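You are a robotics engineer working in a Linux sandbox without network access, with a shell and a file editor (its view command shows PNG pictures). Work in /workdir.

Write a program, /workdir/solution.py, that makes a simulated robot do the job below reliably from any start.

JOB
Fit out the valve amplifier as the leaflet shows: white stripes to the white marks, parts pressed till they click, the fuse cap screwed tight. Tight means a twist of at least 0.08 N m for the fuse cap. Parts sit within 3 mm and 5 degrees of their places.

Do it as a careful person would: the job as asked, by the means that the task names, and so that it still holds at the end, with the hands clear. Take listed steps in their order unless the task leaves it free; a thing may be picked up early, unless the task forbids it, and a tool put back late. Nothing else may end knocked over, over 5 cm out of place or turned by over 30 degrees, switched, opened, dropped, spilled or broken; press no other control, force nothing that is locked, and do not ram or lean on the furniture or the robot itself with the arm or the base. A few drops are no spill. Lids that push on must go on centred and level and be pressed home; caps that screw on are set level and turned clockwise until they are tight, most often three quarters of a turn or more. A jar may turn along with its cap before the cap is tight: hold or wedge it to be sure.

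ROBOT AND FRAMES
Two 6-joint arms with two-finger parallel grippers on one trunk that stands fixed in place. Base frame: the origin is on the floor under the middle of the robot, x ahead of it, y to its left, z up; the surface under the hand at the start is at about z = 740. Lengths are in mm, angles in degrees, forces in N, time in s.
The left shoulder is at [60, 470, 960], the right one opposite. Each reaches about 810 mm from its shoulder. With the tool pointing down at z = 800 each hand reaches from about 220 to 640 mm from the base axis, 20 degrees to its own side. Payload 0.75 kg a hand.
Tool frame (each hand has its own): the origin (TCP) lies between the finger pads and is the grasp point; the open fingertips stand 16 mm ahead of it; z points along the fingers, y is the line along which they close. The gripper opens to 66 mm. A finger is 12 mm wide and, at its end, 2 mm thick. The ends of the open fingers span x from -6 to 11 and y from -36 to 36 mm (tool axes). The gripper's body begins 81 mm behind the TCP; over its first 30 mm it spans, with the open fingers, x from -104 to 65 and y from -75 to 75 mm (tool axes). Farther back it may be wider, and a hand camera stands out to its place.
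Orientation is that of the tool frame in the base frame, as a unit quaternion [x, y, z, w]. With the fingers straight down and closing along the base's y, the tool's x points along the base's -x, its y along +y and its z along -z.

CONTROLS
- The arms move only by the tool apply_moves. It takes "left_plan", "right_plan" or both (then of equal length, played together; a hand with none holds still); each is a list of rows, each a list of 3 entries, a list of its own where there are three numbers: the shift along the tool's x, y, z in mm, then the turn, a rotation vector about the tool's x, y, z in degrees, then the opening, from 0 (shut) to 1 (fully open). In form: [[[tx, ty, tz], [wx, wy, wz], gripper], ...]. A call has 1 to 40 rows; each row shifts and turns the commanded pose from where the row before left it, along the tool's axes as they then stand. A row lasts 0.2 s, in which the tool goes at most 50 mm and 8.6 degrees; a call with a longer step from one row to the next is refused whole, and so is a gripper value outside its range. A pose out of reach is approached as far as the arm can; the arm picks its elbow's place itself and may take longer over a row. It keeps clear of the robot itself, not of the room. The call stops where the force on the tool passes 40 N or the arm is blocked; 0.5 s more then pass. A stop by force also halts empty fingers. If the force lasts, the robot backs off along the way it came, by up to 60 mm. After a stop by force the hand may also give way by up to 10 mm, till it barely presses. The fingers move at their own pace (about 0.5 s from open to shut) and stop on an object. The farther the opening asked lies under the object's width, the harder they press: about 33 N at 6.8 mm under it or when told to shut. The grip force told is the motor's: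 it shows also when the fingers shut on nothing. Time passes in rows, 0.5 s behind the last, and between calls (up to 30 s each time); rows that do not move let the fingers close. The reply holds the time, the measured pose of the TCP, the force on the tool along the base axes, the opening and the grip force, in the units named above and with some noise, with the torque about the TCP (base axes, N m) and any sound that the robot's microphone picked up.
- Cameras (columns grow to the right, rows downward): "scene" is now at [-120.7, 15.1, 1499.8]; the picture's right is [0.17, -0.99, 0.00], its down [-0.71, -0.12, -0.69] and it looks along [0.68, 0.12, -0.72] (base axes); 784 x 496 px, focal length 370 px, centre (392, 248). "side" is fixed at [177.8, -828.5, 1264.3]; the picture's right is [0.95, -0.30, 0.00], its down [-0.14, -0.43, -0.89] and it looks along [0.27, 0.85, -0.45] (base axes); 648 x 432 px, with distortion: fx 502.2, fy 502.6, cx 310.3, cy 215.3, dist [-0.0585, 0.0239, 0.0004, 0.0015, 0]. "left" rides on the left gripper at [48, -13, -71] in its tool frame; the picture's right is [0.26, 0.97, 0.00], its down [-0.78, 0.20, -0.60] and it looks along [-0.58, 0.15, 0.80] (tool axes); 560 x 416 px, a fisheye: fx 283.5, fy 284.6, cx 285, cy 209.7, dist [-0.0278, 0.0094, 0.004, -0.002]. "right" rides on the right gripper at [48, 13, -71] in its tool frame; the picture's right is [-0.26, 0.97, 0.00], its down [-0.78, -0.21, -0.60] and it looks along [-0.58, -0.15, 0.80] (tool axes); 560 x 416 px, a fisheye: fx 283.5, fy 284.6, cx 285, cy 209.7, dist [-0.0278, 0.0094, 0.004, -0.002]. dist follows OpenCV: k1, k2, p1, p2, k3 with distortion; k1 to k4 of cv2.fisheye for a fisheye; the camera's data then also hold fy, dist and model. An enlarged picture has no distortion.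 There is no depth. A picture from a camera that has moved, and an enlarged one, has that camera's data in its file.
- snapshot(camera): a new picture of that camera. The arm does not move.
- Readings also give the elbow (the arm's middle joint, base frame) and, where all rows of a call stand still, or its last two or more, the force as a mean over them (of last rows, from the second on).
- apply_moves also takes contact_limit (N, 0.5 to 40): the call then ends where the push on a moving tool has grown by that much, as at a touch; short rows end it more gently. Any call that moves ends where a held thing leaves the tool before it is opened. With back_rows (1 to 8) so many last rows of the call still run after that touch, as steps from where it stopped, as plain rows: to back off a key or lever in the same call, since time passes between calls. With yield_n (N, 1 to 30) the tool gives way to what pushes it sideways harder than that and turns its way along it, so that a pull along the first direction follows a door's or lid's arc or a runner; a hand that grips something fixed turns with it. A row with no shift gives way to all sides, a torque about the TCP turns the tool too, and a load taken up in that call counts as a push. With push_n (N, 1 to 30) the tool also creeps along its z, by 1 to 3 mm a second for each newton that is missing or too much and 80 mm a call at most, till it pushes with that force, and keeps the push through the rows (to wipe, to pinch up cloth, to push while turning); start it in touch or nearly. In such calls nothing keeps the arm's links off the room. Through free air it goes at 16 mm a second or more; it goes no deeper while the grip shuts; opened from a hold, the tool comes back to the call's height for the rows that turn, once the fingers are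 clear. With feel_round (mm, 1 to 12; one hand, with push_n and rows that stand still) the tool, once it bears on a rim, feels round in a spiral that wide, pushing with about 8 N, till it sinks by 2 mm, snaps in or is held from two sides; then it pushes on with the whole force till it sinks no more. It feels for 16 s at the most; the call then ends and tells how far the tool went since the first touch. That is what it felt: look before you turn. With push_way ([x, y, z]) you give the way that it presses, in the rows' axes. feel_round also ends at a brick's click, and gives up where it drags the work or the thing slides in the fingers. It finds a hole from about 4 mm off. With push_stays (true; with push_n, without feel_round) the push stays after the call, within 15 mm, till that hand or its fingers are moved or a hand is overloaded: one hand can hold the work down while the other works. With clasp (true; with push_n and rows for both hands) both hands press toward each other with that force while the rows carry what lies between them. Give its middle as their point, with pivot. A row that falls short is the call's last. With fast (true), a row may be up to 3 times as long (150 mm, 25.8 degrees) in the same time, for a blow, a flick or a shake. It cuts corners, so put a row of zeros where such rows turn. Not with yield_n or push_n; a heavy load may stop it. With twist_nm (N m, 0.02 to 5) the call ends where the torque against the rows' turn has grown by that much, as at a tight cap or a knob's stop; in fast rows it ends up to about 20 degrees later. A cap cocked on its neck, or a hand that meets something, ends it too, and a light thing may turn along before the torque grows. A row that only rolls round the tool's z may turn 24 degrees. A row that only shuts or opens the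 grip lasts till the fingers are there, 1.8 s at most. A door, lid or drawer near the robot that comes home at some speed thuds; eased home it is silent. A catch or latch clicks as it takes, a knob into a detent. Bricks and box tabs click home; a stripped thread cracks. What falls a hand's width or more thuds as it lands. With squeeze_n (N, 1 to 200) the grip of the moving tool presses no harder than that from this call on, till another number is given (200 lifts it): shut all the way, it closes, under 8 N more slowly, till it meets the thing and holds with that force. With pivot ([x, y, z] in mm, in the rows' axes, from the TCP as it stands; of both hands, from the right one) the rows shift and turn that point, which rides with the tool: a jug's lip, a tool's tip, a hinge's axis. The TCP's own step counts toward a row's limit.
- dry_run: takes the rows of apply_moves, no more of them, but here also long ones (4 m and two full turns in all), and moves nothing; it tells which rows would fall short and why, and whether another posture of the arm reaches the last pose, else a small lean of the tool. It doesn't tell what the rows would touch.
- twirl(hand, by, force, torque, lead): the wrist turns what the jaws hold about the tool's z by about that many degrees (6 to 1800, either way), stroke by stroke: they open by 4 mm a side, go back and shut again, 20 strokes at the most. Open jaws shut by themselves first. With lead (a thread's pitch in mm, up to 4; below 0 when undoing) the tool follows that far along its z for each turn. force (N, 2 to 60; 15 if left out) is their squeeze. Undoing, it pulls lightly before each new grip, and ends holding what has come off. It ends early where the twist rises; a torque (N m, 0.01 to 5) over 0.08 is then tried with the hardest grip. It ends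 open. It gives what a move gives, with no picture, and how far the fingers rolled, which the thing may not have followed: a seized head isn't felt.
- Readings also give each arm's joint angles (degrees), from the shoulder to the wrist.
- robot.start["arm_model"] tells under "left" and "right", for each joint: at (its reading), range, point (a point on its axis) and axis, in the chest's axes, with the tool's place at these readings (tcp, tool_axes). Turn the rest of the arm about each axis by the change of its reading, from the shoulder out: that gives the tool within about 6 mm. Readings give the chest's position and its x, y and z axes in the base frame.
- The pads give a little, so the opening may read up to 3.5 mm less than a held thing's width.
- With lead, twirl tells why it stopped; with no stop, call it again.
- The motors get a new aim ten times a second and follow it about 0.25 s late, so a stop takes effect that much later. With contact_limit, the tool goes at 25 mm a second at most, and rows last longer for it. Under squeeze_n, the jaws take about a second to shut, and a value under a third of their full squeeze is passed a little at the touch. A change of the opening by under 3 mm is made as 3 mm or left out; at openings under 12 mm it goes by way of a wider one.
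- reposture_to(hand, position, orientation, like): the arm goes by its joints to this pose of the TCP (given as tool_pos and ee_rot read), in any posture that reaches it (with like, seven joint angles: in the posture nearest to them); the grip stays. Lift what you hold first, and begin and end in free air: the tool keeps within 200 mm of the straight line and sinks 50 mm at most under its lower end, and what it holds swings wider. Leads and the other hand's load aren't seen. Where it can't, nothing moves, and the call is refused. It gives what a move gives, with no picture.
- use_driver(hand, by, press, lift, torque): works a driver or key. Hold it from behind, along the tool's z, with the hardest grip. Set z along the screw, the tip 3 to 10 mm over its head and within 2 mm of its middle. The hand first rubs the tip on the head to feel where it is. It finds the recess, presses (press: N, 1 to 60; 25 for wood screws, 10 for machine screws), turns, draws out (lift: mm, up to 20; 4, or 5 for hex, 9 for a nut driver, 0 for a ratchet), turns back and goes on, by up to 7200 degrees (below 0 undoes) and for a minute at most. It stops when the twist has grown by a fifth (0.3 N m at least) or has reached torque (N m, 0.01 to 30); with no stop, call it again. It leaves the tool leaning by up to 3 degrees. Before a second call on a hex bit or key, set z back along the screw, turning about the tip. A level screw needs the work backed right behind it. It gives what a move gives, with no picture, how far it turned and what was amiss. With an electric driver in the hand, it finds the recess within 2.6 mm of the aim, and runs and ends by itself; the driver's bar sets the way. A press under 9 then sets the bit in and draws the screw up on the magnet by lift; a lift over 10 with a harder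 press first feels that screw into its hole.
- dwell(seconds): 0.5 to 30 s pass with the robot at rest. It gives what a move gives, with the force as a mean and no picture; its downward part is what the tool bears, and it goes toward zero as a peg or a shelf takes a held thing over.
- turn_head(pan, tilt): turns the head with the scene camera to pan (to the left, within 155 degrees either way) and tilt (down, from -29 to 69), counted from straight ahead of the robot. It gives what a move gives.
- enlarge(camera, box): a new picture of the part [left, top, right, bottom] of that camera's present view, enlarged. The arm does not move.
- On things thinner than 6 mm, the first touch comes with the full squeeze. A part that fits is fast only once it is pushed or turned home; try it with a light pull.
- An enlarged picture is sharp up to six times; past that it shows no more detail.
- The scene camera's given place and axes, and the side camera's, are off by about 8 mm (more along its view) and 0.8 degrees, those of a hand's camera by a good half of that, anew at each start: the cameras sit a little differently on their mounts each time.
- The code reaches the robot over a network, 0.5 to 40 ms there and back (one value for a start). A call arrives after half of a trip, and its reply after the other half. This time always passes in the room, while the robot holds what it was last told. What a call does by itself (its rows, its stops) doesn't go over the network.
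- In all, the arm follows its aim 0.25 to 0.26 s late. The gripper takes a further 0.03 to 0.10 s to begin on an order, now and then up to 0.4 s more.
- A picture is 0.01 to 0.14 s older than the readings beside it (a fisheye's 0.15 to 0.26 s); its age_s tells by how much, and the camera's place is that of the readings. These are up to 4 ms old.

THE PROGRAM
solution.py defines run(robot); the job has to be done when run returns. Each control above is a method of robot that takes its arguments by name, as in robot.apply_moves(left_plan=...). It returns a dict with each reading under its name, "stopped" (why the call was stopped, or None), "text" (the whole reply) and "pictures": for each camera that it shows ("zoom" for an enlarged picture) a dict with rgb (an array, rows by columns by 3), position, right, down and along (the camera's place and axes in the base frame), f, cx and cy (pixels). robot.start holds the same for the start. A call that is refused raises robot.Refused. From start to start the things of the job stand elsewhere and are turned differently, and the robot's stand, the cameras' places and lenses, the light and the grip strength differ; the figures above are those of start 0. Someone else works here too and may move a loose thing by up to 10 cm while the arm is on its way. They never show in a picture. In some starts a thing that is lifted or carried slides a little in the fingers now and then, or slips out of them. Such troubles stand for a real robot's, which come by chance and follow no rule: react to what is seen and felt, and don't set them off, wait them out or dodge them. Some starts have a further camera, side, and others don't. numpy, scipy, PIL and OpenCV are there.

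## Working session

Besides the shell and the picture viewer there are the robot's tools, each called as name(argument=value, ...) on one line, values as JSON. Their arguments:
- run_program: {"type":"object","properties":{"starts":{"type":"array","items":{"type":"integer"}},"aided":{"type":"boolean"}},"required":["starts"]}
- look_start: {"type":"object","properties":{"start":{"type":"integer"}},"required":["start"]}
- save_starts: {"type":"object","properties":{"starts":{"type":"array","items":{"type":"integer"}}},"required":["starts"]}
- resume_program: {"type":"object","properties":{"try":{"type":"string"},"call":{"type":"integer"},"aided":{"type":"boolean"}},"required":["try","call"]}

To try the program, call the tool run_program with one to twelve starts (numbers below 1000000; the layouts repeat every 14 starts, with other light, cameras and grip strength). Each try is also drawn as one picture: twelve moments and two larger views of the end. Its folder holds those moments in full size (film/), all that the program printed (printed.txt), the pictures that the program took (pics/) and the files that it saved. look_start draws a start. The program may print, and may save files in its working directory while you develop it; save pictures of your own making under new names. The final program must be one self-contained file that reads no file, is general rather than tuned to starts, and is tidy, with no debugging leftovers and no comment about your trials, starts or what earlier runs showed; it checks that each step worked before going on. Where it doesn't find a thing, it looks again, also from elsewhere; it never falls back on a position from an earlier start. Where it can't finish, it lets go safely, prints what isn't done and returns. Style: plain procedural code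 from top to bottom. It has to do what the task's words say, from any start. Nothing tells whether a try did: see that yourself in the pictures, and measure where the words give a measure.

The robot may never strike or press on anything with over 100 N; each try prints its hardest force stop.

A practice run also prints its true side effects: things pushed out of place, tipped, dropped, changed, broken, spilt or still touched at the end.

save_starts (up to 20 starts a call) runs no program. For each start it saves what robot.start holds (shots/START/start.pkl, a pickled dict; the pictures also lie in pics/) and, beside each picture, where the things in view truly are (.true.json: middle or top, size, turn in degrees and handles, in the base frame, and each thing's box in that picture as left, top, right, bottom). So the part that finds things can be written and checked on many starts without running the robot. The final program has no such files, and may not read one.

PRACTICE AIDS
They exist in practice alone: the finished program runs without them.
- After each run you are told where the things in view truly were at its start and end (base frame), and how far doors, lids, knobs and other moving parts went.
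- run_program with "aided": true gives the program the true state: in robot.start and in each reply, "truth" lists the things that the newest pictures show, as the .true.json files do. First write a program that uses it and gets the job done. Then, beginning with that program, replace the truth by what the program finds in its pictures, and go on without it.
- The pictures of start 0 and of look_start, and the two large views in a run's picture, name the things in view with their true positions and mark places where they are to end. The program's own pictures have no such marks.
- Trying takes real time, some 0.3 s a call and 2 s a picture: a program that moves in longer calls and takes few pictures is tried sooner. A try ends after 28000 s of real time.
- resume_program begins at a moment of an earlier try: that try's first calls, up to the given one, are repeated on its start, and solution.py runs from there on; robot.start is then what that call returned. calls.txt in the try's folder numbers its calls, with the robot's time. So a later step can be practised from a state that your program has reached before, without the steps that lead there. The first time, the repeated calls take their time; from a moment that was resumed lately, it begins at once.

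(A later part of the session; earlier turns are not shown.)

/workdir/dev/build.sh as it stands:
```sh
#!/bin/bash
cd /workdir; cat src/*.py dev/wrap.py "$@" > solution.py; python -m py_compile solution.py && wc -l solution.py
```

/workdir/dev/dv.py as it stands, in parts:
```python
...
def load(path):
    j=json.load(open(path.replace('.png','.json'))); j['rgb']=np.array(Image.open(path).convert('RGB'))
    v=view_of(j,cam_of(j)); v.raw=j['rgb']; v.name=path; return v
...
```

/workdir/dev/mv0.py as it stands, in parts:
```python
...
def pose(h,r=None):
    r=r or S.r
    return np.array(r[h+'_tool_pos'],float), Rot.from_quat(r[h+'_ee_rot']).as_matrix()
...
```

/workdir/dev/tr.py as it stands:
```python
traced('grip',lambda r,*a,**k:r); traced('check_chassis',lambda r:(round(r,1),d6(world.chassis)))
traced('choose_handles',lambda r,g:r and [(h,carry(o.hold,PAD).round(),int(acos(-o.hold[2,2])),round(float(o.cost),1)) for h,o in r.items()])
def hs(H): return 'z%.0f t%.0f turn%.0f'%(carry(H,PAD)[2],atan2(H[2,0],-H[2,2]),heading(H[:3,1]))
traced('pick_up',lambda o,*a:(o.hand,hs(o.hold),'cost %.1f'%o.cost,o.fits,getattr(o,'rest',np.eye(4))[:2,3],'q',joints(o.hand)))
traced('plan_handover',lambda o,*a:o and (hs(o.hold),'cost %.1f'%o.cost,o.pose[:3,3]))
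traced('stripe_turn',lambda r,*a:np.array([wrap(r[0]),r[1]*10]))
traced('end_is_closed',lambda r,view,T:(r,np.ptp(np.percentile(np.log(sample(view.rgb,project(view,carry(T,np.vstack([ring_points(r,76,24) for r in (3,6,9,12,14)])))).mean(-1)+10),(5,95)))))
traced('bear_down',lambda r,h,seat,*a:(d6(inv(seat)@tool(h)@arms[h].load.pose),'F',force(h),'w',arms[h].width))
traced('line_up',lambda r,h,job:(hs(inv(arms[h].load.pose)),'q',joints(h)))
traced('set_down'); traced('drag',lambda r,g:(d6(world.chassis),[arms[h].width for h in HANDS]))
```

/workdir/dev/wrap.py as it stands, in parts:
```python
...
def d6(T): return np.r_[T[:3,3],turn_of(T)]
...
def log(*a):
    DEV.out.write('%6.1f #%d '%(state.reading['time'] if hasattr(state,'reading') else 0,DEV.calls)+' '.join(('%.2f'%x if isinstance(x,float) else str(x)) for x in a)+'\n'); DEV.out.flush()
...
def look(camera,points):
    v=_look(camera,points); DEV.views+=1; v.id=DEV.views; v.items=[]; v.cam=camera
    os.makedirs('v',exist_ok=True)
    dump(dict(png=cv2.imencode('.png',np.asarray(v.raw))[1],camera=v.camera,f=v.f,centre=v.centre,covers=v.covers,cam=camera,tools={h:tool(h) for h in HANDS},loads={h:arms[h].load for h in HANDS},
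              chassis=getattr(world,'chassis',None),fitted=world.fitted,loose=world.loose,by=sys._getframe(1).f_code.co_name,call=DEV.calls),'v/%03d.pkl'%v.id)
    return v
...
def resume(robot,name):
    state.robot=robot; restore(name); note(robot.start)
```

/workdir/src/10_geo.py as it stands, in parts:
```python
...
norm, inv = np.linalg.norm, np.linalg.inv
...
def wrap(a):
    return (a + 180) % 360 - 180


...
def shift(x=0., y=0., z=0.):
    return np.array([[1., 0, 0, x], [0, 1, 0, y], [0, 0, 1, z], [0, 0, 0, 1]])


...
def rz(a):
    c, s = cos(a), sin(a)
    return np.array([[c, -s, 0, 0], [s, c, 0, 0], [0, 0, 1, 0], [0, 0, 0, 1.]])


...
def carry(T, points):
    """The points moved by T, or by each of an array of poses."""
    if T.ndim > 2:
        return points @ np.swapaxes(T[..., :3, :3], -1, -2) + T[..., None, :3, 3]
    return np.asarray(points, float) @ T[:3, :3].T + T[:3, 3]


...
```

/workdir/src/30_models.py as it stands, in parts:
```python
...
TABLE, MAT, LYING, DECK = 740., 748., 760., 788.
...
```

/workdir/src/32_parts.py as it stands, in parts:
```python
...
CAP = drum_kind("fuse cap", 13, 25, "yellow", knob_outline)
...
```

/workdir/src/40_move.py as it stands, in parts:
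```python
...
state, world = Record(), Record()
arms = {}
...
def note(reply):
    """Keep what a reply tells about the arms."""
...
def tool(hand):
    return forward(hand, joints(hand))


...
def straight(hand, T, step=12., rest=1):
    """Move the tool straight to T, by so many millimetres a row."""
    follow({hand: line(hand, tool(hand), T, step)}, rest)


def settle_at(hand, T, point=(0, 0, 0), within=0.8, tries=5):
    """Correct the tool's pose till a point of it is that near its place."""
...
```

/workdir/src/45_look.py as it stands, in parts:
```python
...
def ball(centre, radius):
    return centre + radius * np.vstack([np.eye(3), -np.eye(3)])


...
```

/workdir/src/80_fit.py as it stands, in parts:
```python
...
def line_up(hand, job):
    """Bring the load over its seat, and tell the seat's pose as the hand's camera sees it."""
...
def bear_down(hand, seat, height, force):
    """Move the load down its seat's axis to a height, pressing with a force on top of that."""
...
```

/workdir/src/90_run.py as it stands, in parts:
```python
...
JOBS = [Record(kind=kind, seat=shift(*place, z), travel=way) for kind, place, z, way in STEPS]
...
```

```bash
cd /workdir/runs; sed -n '/job 0/,/CRASH/p' 016_start13/out.txt | cut -c1-250 | sed 's/ cpu 0\..$//; s/array//g; s/np.float64//g'
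```

```text
 132.1 #75 CHECKPOINT job 0
 132.1 #75 ======== JOB transformer cover [-105.   52.    0.]
 150.6 #77   fit v31 right look_closely score 0.94 sup 96 moved [-0.   1.8 -0.6 -0.  -0.   0.2]
 156.7 #81 grip ['right', 0] 57.30
 158.5 #82 pick_up [] ('right', 'z40 t-24 turn-0', 'cost 2.5', True, ([0., 0.]), 'q', ([ 11.5,  28.4, 101.2,  -7.7,  27.3,  14.7]))
 158.5 #82 CHECKPOINT taken
 162.5 #84   fit v32 right measure_load score 0.72 sup 63 moved [-1.3 -1.8  0.7 -0.3  0.2 -0.1]
 162.5 #84   fit v32 right line_up score 0.78 sup 89 moved [ 0.3 -0.  -0.9 -0.2 -0.1 -0.1]
 162.5 #84 line_up ['right'] ('z40 t-24 turn0', 'q', ([ 40.1,  52.8,  38.4,  19.3,  73.8, -54.1]))
 170.6 #91 bear_down ['right', 46, 0] (([-0.9,  0. , 46.6, -0.1,  0.2, -0.3]), 'F', ([4.7, 4.1, 4.5]), 'w', 57.3)
 171.9 #92 bear_down ['right', (40.6), 3] (([-1.1, -1.1, 45.7, -0.1,  0.4, -0.2]), 'F', ([ 6.7,  4.1, 13. ]), 'w', 57.3)
 173.2 #93 bear_down ['right', (39.7), 8] (([-1.2, -0.5, 45.6,  0.6,  0.8, -0.4]), 'F', ([ 8.5,  7. , 17.9]), 'w', 57.3)
 174.6 #94 bear_down ['right', (39.6), 15] (([-1.8,  1.4, 44.6,  2. ,  1.8,  0. ]), 'F', ([ 8.9, 10.7, 26. ]), 'w', 57.5)
 175.9 #95 bear_down ['right', (38.6), 22] (([ 0.9,  8.8, 22.9,  5.3,  2.1,  0.9]), 'F', ([12.2, 17.1, 19.4]), 'w', 57.4)
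 177.2 #96 bear_down ['right', (16.9), 28] (([-0.6,  7.5,  4.9,  6.1,  4.1,  2. ]), 'F', ([15.5, 21.9, 24.4]), 'w', 57.6)
 178.4 #97 bear_down ['right', (4.8), 0] (([ 0.6,  3. ,  3.1,  0.3, -0. ,  0.8]), 'F', ([2.7, 2.2, 3.7]), 'w', 57.5)
 179.3 #98 grip ['right', 67.5] 66.00
 185.3 #101 CHECKPOINT job 1
 185.3 #101 ======== JOB fuse [118.  62.   0.]
 191.3 #103   fit v34 right look_closely score 0.39 sup 19 moved [ 1.8 -0.7 -1.2 -1.  -7.   0.1]
 198.0 #108 grip ['right', 0] 5.30
 199.7 #109 pick_up [] ('right', 'z31 t-0 turn-105', 'cost 0.4', True, ([0., 0.]), 'q', ([  27.8,   57.4,   43.9,    2.1,   81. , -137.9]))
 199.7 #109 CHECKPOINT taken
 205.7 #111   fit v35 right measure_load score 0.70 sup 19 moved [ 2.5 -0.3 -0.5  0.3  0.1  0. ]
 205.7 #111   fit v35 right line_up score 0.83 sup 236 moved [ 0.9 -1.2  0.1 -0.3 -0.2  0.1]
 205.7 #111 line_up ['right'] ('z32 t0 turn-105', 'q', ([63.2, 32.4, 80.5,  0. , 67.6, 76.9]))
 213.9 #118 bear_down ['right', 15, 0] (([ 0.6, -0.1, 13.9, -0. , -0.1, -0.3]), 'F', ([0.1, 0. , 3.9]), 'w', 5.3)
 215.4 #119 bear_down ['right', (7.9), 3] (([0.8, 0.9, 4.5, 0.3, 0. , 0. ]), 'F', ([1. , 0.6, 4. ]), 'w', 5.3)
 216.7 #120 bear_down ['right', -1, 8] (([ 0.6,  0.2, -0.3, -0. ,  0. ,  0.2]), 'F', ([ 0.2, -0.1, 16.4]), 'w', 5.3)
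 217.7 #121 bear_down ['right', -1, 15] (([ 0.1, -0.3, -0.4, -0. ,  0.2,  0. ]), 'F', ([-4.3, -7.7, 21.5]), 'w', 5.3)
 218.6 #122 bear_down ['right', -1, 22] (([ 0.2,  0.1, -0.4,  0.3,  0.3,  0.3]), 'F', ([-4.5, -6.9, 23.7]), 'w', 5.3)
 219.6 #123 bear_down ['right', -1, 28] (([ 0.3,  0.5, -2.6,  0.1,  0.5,  0.5]), 'F', ([-0.9,  1.6, 34.2]), 'w', 5.3)
 220.5 #124 bear_down ['right', (-2.7), 0] (([ 0.4,  0.1, -2.1, -0. ,  0.1,  0.3]), 'F', ([ -5.7, -10.5,   0. ]), 'w', 5.3)
 221.4 #125 grip ['right', 15.3] 15.30
 226.8 #128 CHECKPOINT job 2
 226.8 #128 ======== JOB fuse cap [118.  62.   5.]
 231.2 #130   fit v37 right look_closely score 0.50 sup 23 moved [-1.6 -0.   1.1  0.   0.   0. ]
 238.6 #136 grip ['right', 0] 24.30
 240.3 #137 pick_up [] ('right', 'z15 t-0 turn60', 'cost 0.3', True, ([0., 0.]), 'q', ([22.7, 45.3, 70. , -0. , 65. , 52.6])) cpu 1.2
 240.3 #137 CHECKPOINT taken
 246.5 #139   fit v38 right measure_load score 0.75 sup 26 moved [-0.2 -0.  -2.9  1.   1.4 -0. ]
 246.5 #139   fit v38 right line_up score 0.81 sup 164 moved [ 0.4 -1.3  0.7 -0.1 -0.1  0.1]
 246.5 #139 line_up ['right'] ('z18 t-2 turn60', 'q', ([ 63.8,  33.2,  81.8,   0.1,  65. , -87.7]))
 253.8 #145 bear_down ['right', 10, 0] (([ 0. , -0.1, 12. , -0.1,  0. ,  0. ]), 'F', ([1. , 1.6, 9.4]), 'w', 24.3)
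 255.3 #146 bear_down ['right', (6.0), 3] (([ 0. , -0.3, 11.8, -0.3,  0. , -0.1]), 'F', ([-0.6,  1. , 19.2]), 'w', 24.3)
 256.6 #147 bear_down ['right', (5.8), 8] (([ 0. , -0.4, 11.7, -0.1,  0.1, -0. ]), 'F', ([ 0. , -1.1, 24.2]), 'w', 24.3)
 258.0 #148 bear_down ['right', (5.7), 15] (([ 0.1, -0.4, 11.6, -0.2,  0.2,  0. ]), 'F', ([ 0.3,  0.9, 29.2]), 'w', 24.3)
 259.3 #149 bear_down ['right', (5.6), 22] (([-0. , -0.3,  9.5, -0.4,  0.3,  0.1]), 'F', ([ 0.6,  1. , 32.1]), 'w', 24.3)
 260.8 #150 bear_down ['right', (3.5), 28] (([-0. ,  0.1,  4.4, -0.1,  0.3,  0.2]), 'F', ([-0.7,  1. , 31.5]), 'w', 24.3)
 261.8 #151 bear_down ['right', (4.3), 0] (([-0.1,  0. ,  4.5,  0.1, -0.1,  0.3]), 'F', ([ -5.8, -11. ,   2. ]), 'w', 24.3)
 261.8 #152   TEXT twirl None fingers rolled: 537.0 | strokes: 7
 327.6 #154 grip ['right', 76.0] 66.00
 333.2 #157 CHECKPOINT job 3
 333.2 #157 ======== JOB capacitor [25. 62.  0.]
 337.5 #159   fit v40 right look_closely score 0.79 sup 85 moved [ 2.6 -3.   2.2  3.1 -4.5  0.2]
 337.5 #159   fit v40 right look_closely score 0.53 sup 57 moved [ 1.2 -6.1 -2.2 -3.  -3.1 -0.2]
 342.2 #162 grip ['right', 0] 28.50
 344.2 #163 pick_up [] ('right', 'z22 t90 turn-82', 'cost 0.6', False, ([0., 0.]), 'q', ([ 25.6,  56.8,  48.2,  -7.8,  71.6, -32.6])) cpu 1.0
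 344.2 #164   fit v41 right measure_load score 0.72 sup 62 moved [-0.4  0.2 -0.3  0.2  0.6  0. ]
 344.2 #164 plan_handover ['right'] ('z47 t-6 turn-75', 'cost 1.2', ([ 431.2,  -68.7, 1005.8]))
 354.1 #167   fit v42 left hand_over score 0.72 sup 34 moved [-0.   1.3 -1.7  0.3  0.1 -0. ]
 358.0 #169 grip ['left', 0] 28.50
 358.9 #170 grip ['right', 42.5] 42.50
 364.2 #172 CHECKPOINT taken
 366.6 #174   fit v43 left measure_load score 0.84 sup 59 moved [-0.5 -0.3 -0.2  0.  -0.5  0. ]
 366.6 #174   fit v43 left line_up score 0.86 sup 286 moved [ 0.3 -0.1 -1.  -0.2 -0.1  0.1]
 366.6 #174 line_up ['left'] ('z47 t-7 turn-75', 'q', ([58.7, 52.2, 42.2, -1.4, 79.6, 15.1]))
 375.0 #181 bear_down ['left', 7, 0] (([0.1, 0.1, 7.7, 0. , 0. , 0. ]), 'F', ([-4.3,  5.9,  1.8]), 'w', 28.5)
 376.5 #182 bear_down ['left', (1.7), 3] (([-0.1, -0.1,  4.4,  0. ,  0.1,  0. ]), 'F', ([-2.6,  2.9,  8.6]), 'w', 28.5)
 377.9 #183 bear_down ['left', -1, 8] (([-0.3, -0.2,  3. ,  0. ,  0.1, -0.1]), 'F', ([ 1.4, -3.5, 15.1]), 'w', 28.5)
 377.9 #184   TEXT apply_moves None heard: snap
 379.0 #184 bear_down ['left', -1, 15] (([ 0. , -0.3, -1.2,  0.1,  0.1,  0.1]), 'F', ([ 5.8, -9. , 21.4]), 'w', 28.5)
 379.9 #185 bear_down ['left', -1, 22] (([ 0.2, -0.2, -1.3,  0.2, -0.1,  0.2]), 'F', ([-3. ,  6.4, 19.9]), 'w', 28.5)
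 380.9 #186 bear_down ['left', -1, 28] (([ 0.4, -0.2, -1.3,  0.2, -0.1,  0.2]), 'F', ([ 10.2, -16.8,  20.1]), 'w', 28.5)
 382.0 #187 bear_down ['left', (-1.4), 0] (([ 1.2,  0.3, -0.5,  0.1,  0.1, -0. ]), 'F', ([-0.5,  1.9, -2.3]), 'w', 28.5)
 382.9 #188 grip ['left', 38.5] 38.50
 388.9 #191 CHECKPOINT job 4
 388.9 #191 ======== JOB capacitor [73. 62.  0.]
 393.2 #193   fit v45 right look_closely score 0.82 sup 87 moved [-0.1  3.3 -2.7  0.2 -0.   0. ]
 393.2 #193   fit v45 right look_closely score 0.56 sup 60 moved [-0.3  3.1  2.8 -0.3  1.8 -0. ]
 400.6 #198 grip ['right', 0] 28.30
 402.5 #199 pick_up [] ('right', 'z15 t-100 turn90', 'cost 0.7', False, ([0., 0.]), 'q', ([28.9, 58.4, 45.3, -1.5, 66.5,  8.5]))
 402.5 #200   fit v46 right measure_load score 0.77 sup 60 moved [-0.1 -0.3 -0.3 -0.3 -0.   0. ]
 402.5 #200 plan_handover ['right'] ('z47 t-0 turn-105', 'cost 0.9', ([ 413.9,  127.8, 1006.1]))
 410.3 #203   fit v47 left hand_over score 0.68 sup 30 moved [-0.1  0.5 -1.4  0.1  2.5  0. ]
 414.7 #205 grip ['left', 0] 28.50
 415.8 #206 grip ['right', 42.3] 42.40
 421.9 #208 CHECKPOINT taken
 426.8 #210   fit v48 left measure_load score 0.78 sup 46 moved [-1.3  0.5  0.6  0.4  0.3  0. ]
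 426.8 #210   fit v48 left line_up score 0.83 sup 213 moved [-0.1 -0.2 -1.2 -0.   0.   0.1]
 426.8 #210 line_up ['left'] ('z47 t0 turn-105', 'q', ([62.6, 50.8, 44.9, -0.4, 84.1, 48.3]))
 435.1 #217 bear_down ['left', 7, 0] (([ 0.4,  0. ,  8.9, -0.1, -0.2, -0. ]), 'F', ([-0.3,  0.5,  2.9]), 'w', 28.5)
 436.5 #218 bear_down ['left', (2.9), 3] (([ 0.6,  0.1,  3.5,  0.1,  0. , -0.1]), 'F', ([ 4.8, -7.7, 12.2]), 'w', 28.5)
 436.5 #219   TEXT apply_moves None heard: snap
 437.8 #219 bear_down ['left', -1, 8] (([ 0.3, -0.1, -0.5,  0.1,  0. ,  0.1]), 'F', ([ 2. , -4.1, 13.9]), 'w', 28.5)
 438.8 #220 bear_down ['left', -1, 15] (([-0. , -0. , -0.7, -0. ,  0.1,  0.1]), 'F', ([-4.3,  8.4, 17.8]), 'w', 28.5)
 439.7 #221 bear_down ['left', -1, 22] (([-0. , -0.2, -0.8, -0.1, -0.1,  0.1]), 'F', ([-5. ,  9.3, 23.4]), 'w', 28.5)
 440.6 #222 bear_down ['left', -1, 28] (([ 0. , -0.2, -0.8,  0.1,  0. ,  0.1]), 'F', ([  5.5, -13. ,  21.1]), 'w', 28.5)
 441.5 #223 bear_down ['left', (-0.9), 0] (([ 0.2, -0.1, -0.7, -0.2, -0.1,  0. ]), 'F', ([-0.2, -0.9,  4. ]), 'w', 28.5)
 442.3 #224 grip ['left', 38.5] 38.50
 448.4 #227 CHECKPOINT job 5
 448.4 #227 ======== JOB small valve [-105.   -18.    12.7]
 454.5 #229   fit v50 left look_closely score 0.71 sup 60 moved [ 0.2  0.3  0.4 -0.2  1.4 -0. ]
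 454.5 #229   fit v50 left look_closely score 0.49 sup 39 moved [-1.1  0.3 11.4  0.2  5.6  0. ]
 460.2 #233 grip ['left', 0] 18.90
 462.0 #234 pick_up [] ('left', 'z31 t-50 turn90', 'cost 9.1', False, ([0., 0.]), 'q', ([  32.5,   60.8,   52.8,  -39. ,   37.1, -119.7]))
 462.0 #235   fit v51 left measure_load score 0.69 sup 43 moved [-1.3  0.  -0.1 -0.1  2.2  0. ]
 462.0 #235 stripe_turn [] [-88.6   0.4]
 474.1 #238   fit v52 scene show score 0.90 sup 59 moved [-0.8 -0.4  0.2 -0.9 -1.5  0. ]
 474.1 #238 stripe_turn [] [138.4  12.3]
 474.1 #238 plan_handover ['left'] None
 474.1 #238 TROUBLE the small valve can't be passed on as it is held in ['<module>', 'run', 'run', 'attempt', 'take', 'hand_over']
 474.1 #238 CRASH Traceback (most recent call last):
```

```bash
cd /workdir; grep -h 'look_closely\|stripe' runs/016_start{6,7,11}/out.txt | cut -c1-160; python dev/sv.py 016:6:24 016:7:24 016:11:24 016:13:31-60 w=300 c=6
```

```text
  96.5 #46   fit v24 right look_closely score 0.45 sup 19 moved [ 1.2 -0.9 -2.2  0.   0.   0. ]
  96.5 #46 TROUBLE the grey knob is not where it was in ['run', 'run', 'clear_the_way', 'pick_up', 'look_closely']
    look_closely(hand, part)
  File "solution.py", line 1707, in look_closely
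  95.5 #46   fit v24 right look_closely score 0.47 sup 20 moved [-0.6  0.7 -1.4  0.   0.   0. ]
  95.5 #46 TROUBLE the grey knob is not where it was in ['run', 'run', 'clear_the_way', 'pick_up', 'look_closely']
    look_closely(hand, part)
  File "solution.py", line 1707, in look_closely
  94.7 #46   fit v24 right look_closely score 0.46 sup 19 moved [ 0.4 -0.7 -1.8  0.   0.   0. ]
  94.7 #46 stripe_turn [] [-86.7   6.9] cpu 0.0
```

View /workdir/view/a.png

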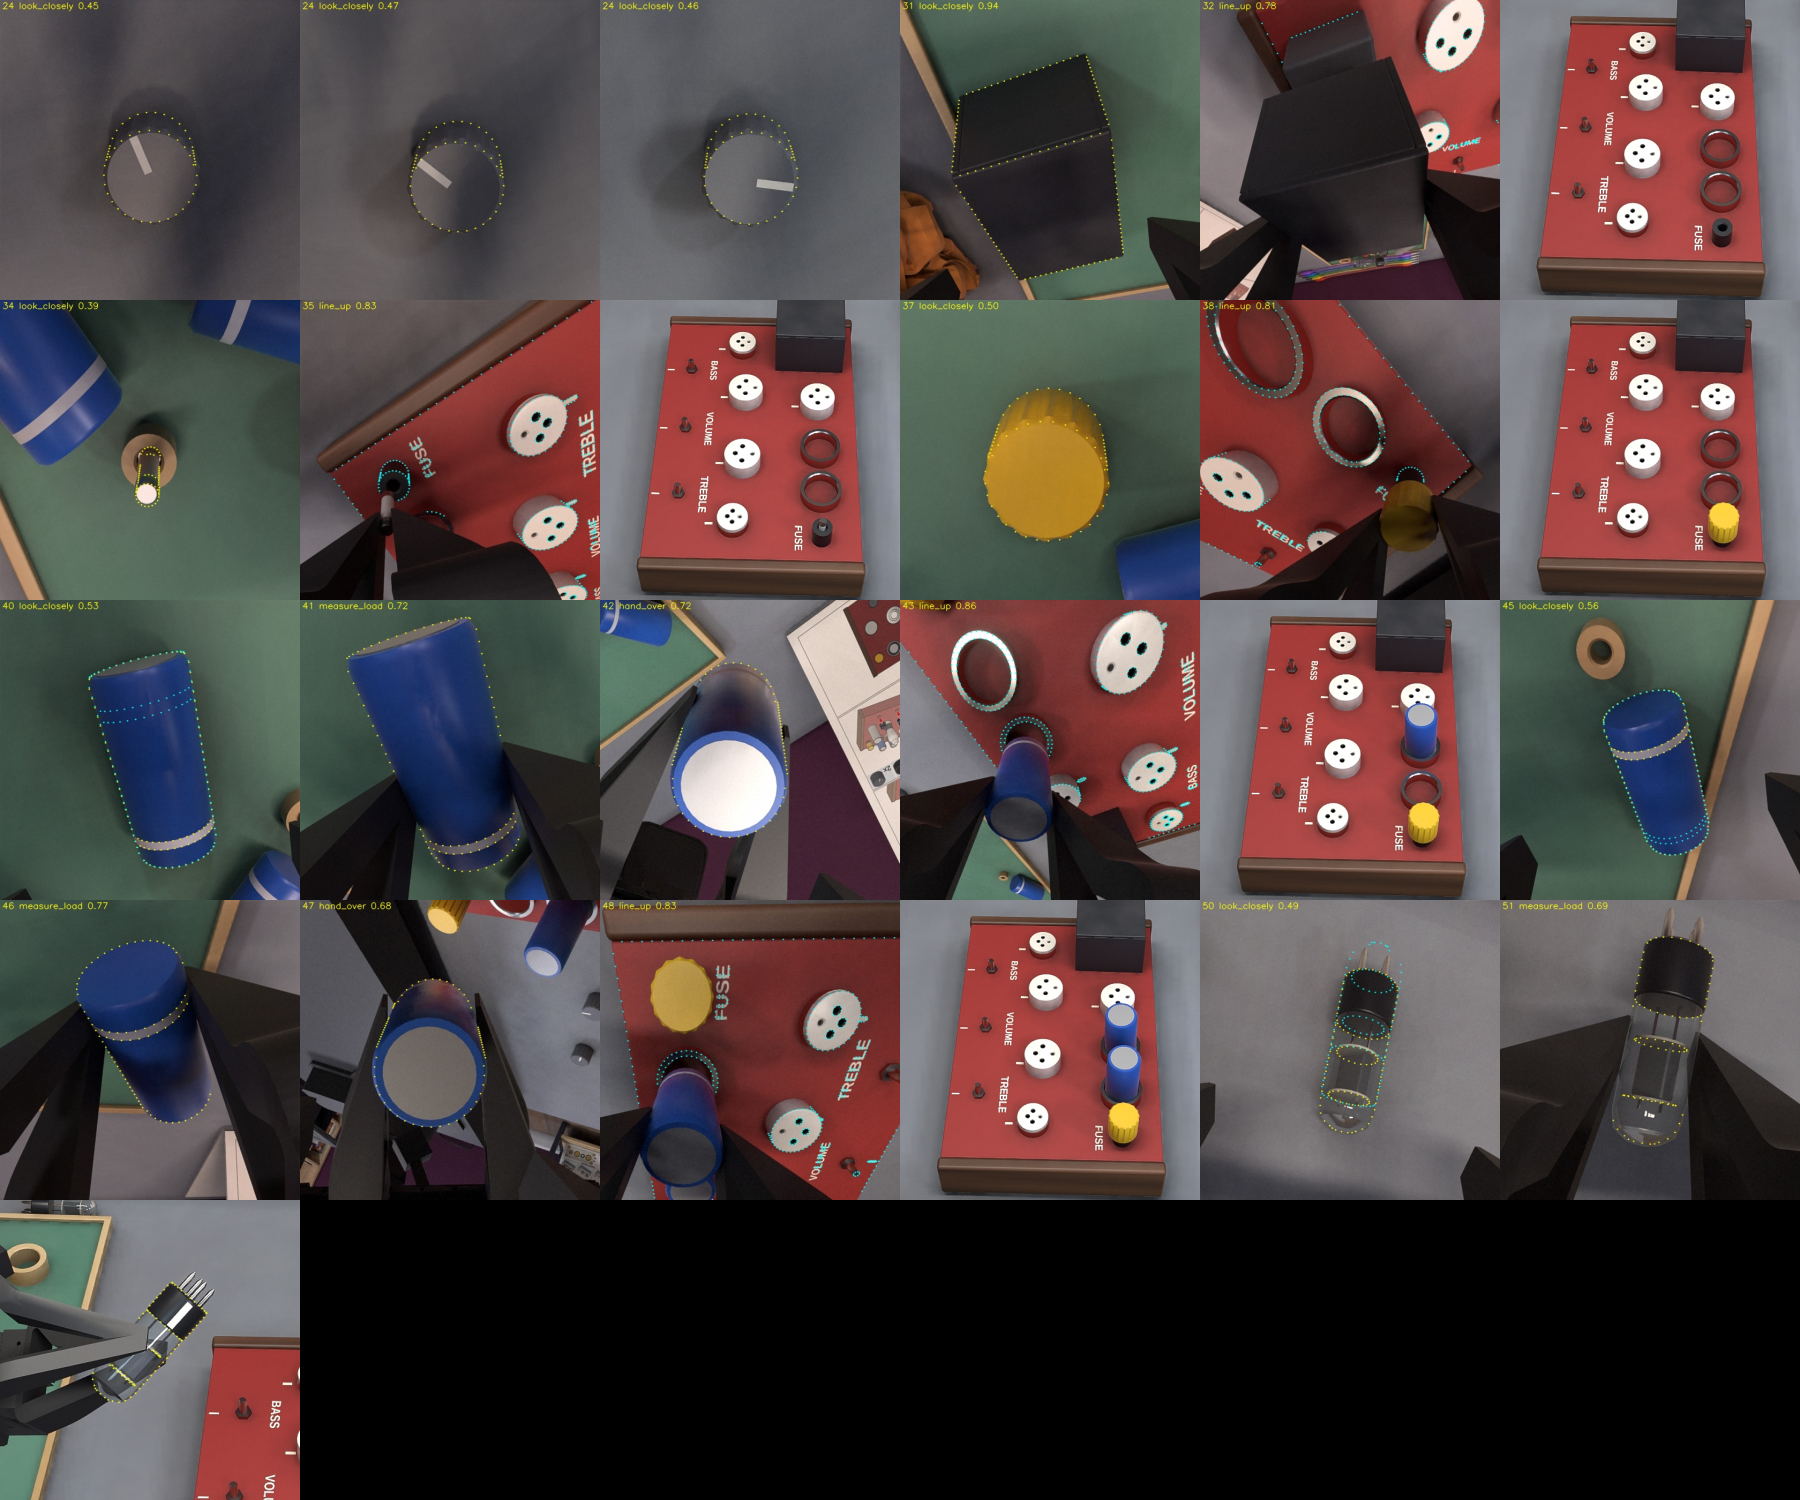

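```bash
cd /workdir; sed -n '/surveyed/,/CRASH/p' runs/016_start11/out.txt | cut -c1-220 | sed 's/ cpu 0\..$//; s/array//g; s/np.float64//g'
cat >> dev/wrap.py <<'E'
def true_offset(kind,seat_local,tag=''):
    tr=state.robot.snapshot(camera='scene').get('truth')
    if not tr: return
    tr=tr if isinstance(tr,list) else tr['things']
    ch=[t for t in tr if 'chassis' in t['name']][0]; C=shift(*ch['centre'][:2],DECK)@rz(ch['yaw'])
    own=[t for t in tr if t['name'].endswith(kind.name)]
    if not own: return log('TRUE none')
    t=min(own,key=lambda t:norm((carry(inv(C@seat_local),t['centre']))[:2]))
    log('TRUE',tag,kind.name,'foot',carry(inv(C@seat_local),t['centre'])-Z*(kind.height-kind.pins)/2,'yaw',wrap(t['yaw']-ch['yaw']),'tilt',t['tilt'])
E
cat > dev/y3.py <<'E'
@session
def run(robot):
    resume(robot,'/workdir/runs/016_start13/ck0137.pkl'); job=JOBS[2]; hand='right'
    seat=line_up(hand,job); load=arms[hand].load
    above = seat @ shift(z=job.travel + 6) @ inv(load.pose)
    straight(hand, above, 5); settle_at(hand, above, load.pose[:3, 3], 0.5); log('mine',d6(inv(seat)@tool(hand)@load.pose)); true_offset(CAP,job.seat)
    h=bear_down(hand,seat,10,0); true_offset(CAP,job.seat)
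    h=bear_down(hand,seat,h-3,2); true_offset(CAP,job.seat)
    for k in range(6):
        r=note(robot.twirl(hand=hand,by=270,force=15,torque=0.12,lead=2)); log(r['text'][:600].replace('\n',' | ')); true_offset(CAP,job.seat); log(d6(inv(seat)@tool(hand)))
        if r['stopped']: break
    look(hand,ball(seat[:3,3]+15*Z,30)); look('scene',ball(seat[:3,3]+15*Z,30))
E
dev/build.sh dev/tr.py dev/y3.py; sed -n '136,138p' runs/016_start13/calls.txt
```

```text
  75.2 #44 CHECKPOINT surveyed
  94.7 #46   fit v24 right look_closely score 0.46 sup 19 moved [ 0.4 -0.7 -1.8  0.   0.   0. ]
  94.7 #46 stripe_turn [] [-86.7   6.9]
 100.2 #50 grip ['right', 0] 23.70
 102.1 #51 pick_up [] ('right', 'z12 t-0 turn-60', 'cost 4.5', False, ([ 375. , -134.6]), 'q', ([ 50. ,  37.9,  87.1,  -0.1,  55.1, -73.4]))
 108.4 #55 grip ['right', 36.7] 36.60
 109.9 #56 set_down ['right', 'standing'] 
 109.9 #56 choose_handles [] [('left', ([-105.,  -18.,   12.]), 0, 0.4), ('right', ([105., -18.,  12.]), 15, 0.9)]
 128.2 #62 grip ['left', 0] 28.80
 129.1 #63 grip ['right', 0] 27.80
 147.4 #81   TEXT apply_moves stopped in row 2 (left hand): the arm was blocked; the commanded pose is now the measured one stops so far: 1 | stopped in row 2 (left hand): the arm was blocked; the commanded pose is now t
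 148.7 #82   TEXT reposture_to None stops so far: 1
 149.4 #83   TEXT reposture_to None stops so far: 1
 150.1 #83 TROUBLE a move was stopped (stopped in row 2 (left hand): the arm was blocked; the commanded pose is now the measured one) in ['run', 'run', 'slide_chassis', 'drag', 'play']
 150.1 #83 CRASH Traceback (most recent call last):
2166 solution.py
136 238.6 s apply_moves
137 240.3 s apply_moves
138 246.5 s apply_moves
```

resume_program(try="016_start13", call=137, aided=true)

```text
start 13: the program ran to its end; ended at 350 s after 14 calls; force stops 0; side effects: amp fuse cap is still touched; picture: runs/017_start13/film.png
truly, at the start (base frame, mm): amplifier chassis middle [541.0, 63.0, 789.0], turned 169.0 degrees; fuse middle [567.0, -198.0, 764.0], turned -92.0 degrees; transformer cover middle [559.0, -380.0, 776.0], turned -87.0 degrees; large valve middle [535.0, 383.0, 767.0], turned -5.0 degrees; large valve middle [579.0, 512.0, 768.0], turned 64.0 degrees; brown-based valve middle [588.0, 392.0, 762.0], turned -145.0 degrees; small valve middle [686.0, 171.0, 750.0], turned -89.0 degrees; small valve middle [731.0, 294.0, 750.0], turned -178.0 degrees; valve screen middle [460.0, 408.0, 766.0], turned -40.0 degrees; valve screen middle [349.0, 424.0, 758.0], turned -51.0 degrees; capacitor middle [611.0, -176.0, 763.0], turned -46.0 degrees; capacitor middle [598.0, -251.0, 763.0], turned -107.0 degrees; grey knob middle [367.0, -223.0, 749.0], turned -87.0 degrees; black knob middle [459.0, -329.0, 757.0], turned 129.0 degrees; grey knob middle [348.0, -330.0, 749.0], turned 166.0 degrees; fuse cap middle [544.0, -266.0, 760.0], turned 131.0 degrees
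truly, at the end (base frame, mm): amplifier chassis middle [394.0, 30.0, 789.0], turned -179.0 degrees; fuse middle [277.0, -34.0, 804.0], turned 89.0 degrees; transformer cover middle [500.0, -21.0, 816.0], turned 0.0 degrees; large valve middle [535.0, 383.0, 767.0], turned -5.0 degrees; large valve middle [579.0, 512.0, 768.0], turned 64.0 degrees; brown-based valve middle [588.0, 392.0, 762.0], turned -145.0 degrees; small valve middle [686.0, 171.0, 750.0], turned -89.0 degrees; small valve middle [731.0, 294.0, 750.0], turned -178.0 degrees; valve screen middle [460.0, 408.0, 766.0], turned -40.0 degrees; valve screen middle [349.0, 424.0, 758.0], turned -51.0 degrees; capacitor middle [610.0, -173.0, 763.0], turned 111.0 degrees; capacitor middle [596.0, -250.0, 763.0], turned 150.0 degrees; grey knob middle [367.0, -223.0, 749.0], turned -87.0 degrees; black knob middle [459.0, -329.0, 757.0], turned 129.0 degrees; grey knob middle [348.0, -330.0, 749.0], turned 166.0 degrees; fuse cap middle [277.0, -34.0, 817.0], turned 28.0 degrees
```

```bash
cd /workdir; ls; ls runs | tail -5; cat runs/017_start13/out.txt | cut -c1-400 | tail -80
```

```text
__pycache__
dev
pics
runs
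shots
solution.py
src
start0
view
016_start11
016_start13
016_start6
016_start7
017_start13
 246.7 #139   fit v38 right measure_load score 0.75 sup 26 moved [-0.3 -0.  -2.9  1.   1.6 -0. ]
 246.7 #139   fit v38 right line_up score 0.81 sup 166 moved [ 0.5 -1.5  0.8 -0.2 -0.1  0.1]
 246.7 #139 line_up ['right'] ('z18 t-2 turn60', 'q', array([ 63.8,  33.1,  82.1,   0.1,  64.9, -87.3])) cpu 0.5
 250.3 #142 mine [ 0.   0.3 20.9 -0.1 -0.2  0. ]
 250.3 #143 TRUE  fuse cap foot [-0.9  1.  22.5] yaw 133.00 tilt 2
 252.3 #144 bear_down ['right', 10, 0] (array([-0.1,  0. , 11.9,  0. ,  0.1, -0.1]), 'F', array([ 2.3,  2.1, 10.8]), 'w', 24.3) cpu 0.0
 252.3 #145 TRUE  fuse cap foot [ 0.1 -0.1 12.5] yaw 133.00 tilt 0
 253.4 #146 bear_down ['right', np.float64(8.9), 2] (array([ 0. ,  0. , 11.9,  0. ,  0. , -0.1]), 'F', array([-4.3, -8.7, 10.7]), 'w', 24.3) cpu 0.0
 253.4 #147 TRUE  fuse cap foot [ 0.1 -0.1 12.5] yaw 133.00 tilt 0
 253.4 #148   TEXT twirl the arm has no room for the strokes fingers rolled: 240.0 | strokes: 6 | stopped: the arm has no room for the strokes
 350.2 #148 time: 350.2 | left_tool_pos: [268.4, 503.5, 1028.7] | left_ee_rot: [0.108, 0.994, 0.01, -0.003] | left_wrist_force: [0.1, 0.5, 0.6] | left_wrist_torque: [0.0, 0.01, 0.01] | left_gripper_width: 47.5 | left_grasp_force: 0.0 | left_joint angles: [-7.9, -27.9, 0.0, 122.6, -1.2, 85.4, -20.3] | left_elbow: [-27.0, 458.1, 1252.9] | right_tool_pos: [277.5, -31.0, 837.0] | right_ee_rot: [0.816,
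 350.2 #149 TRUE  fuse cap foot [ 0.1 -0.1 11.5] yaw -153.00 tilt 0
 350.2 #149 [  -0.9   -1.1   42.8 -107.4  141.8   -4.1]
 350.2 #151 END cpu 1.65
```

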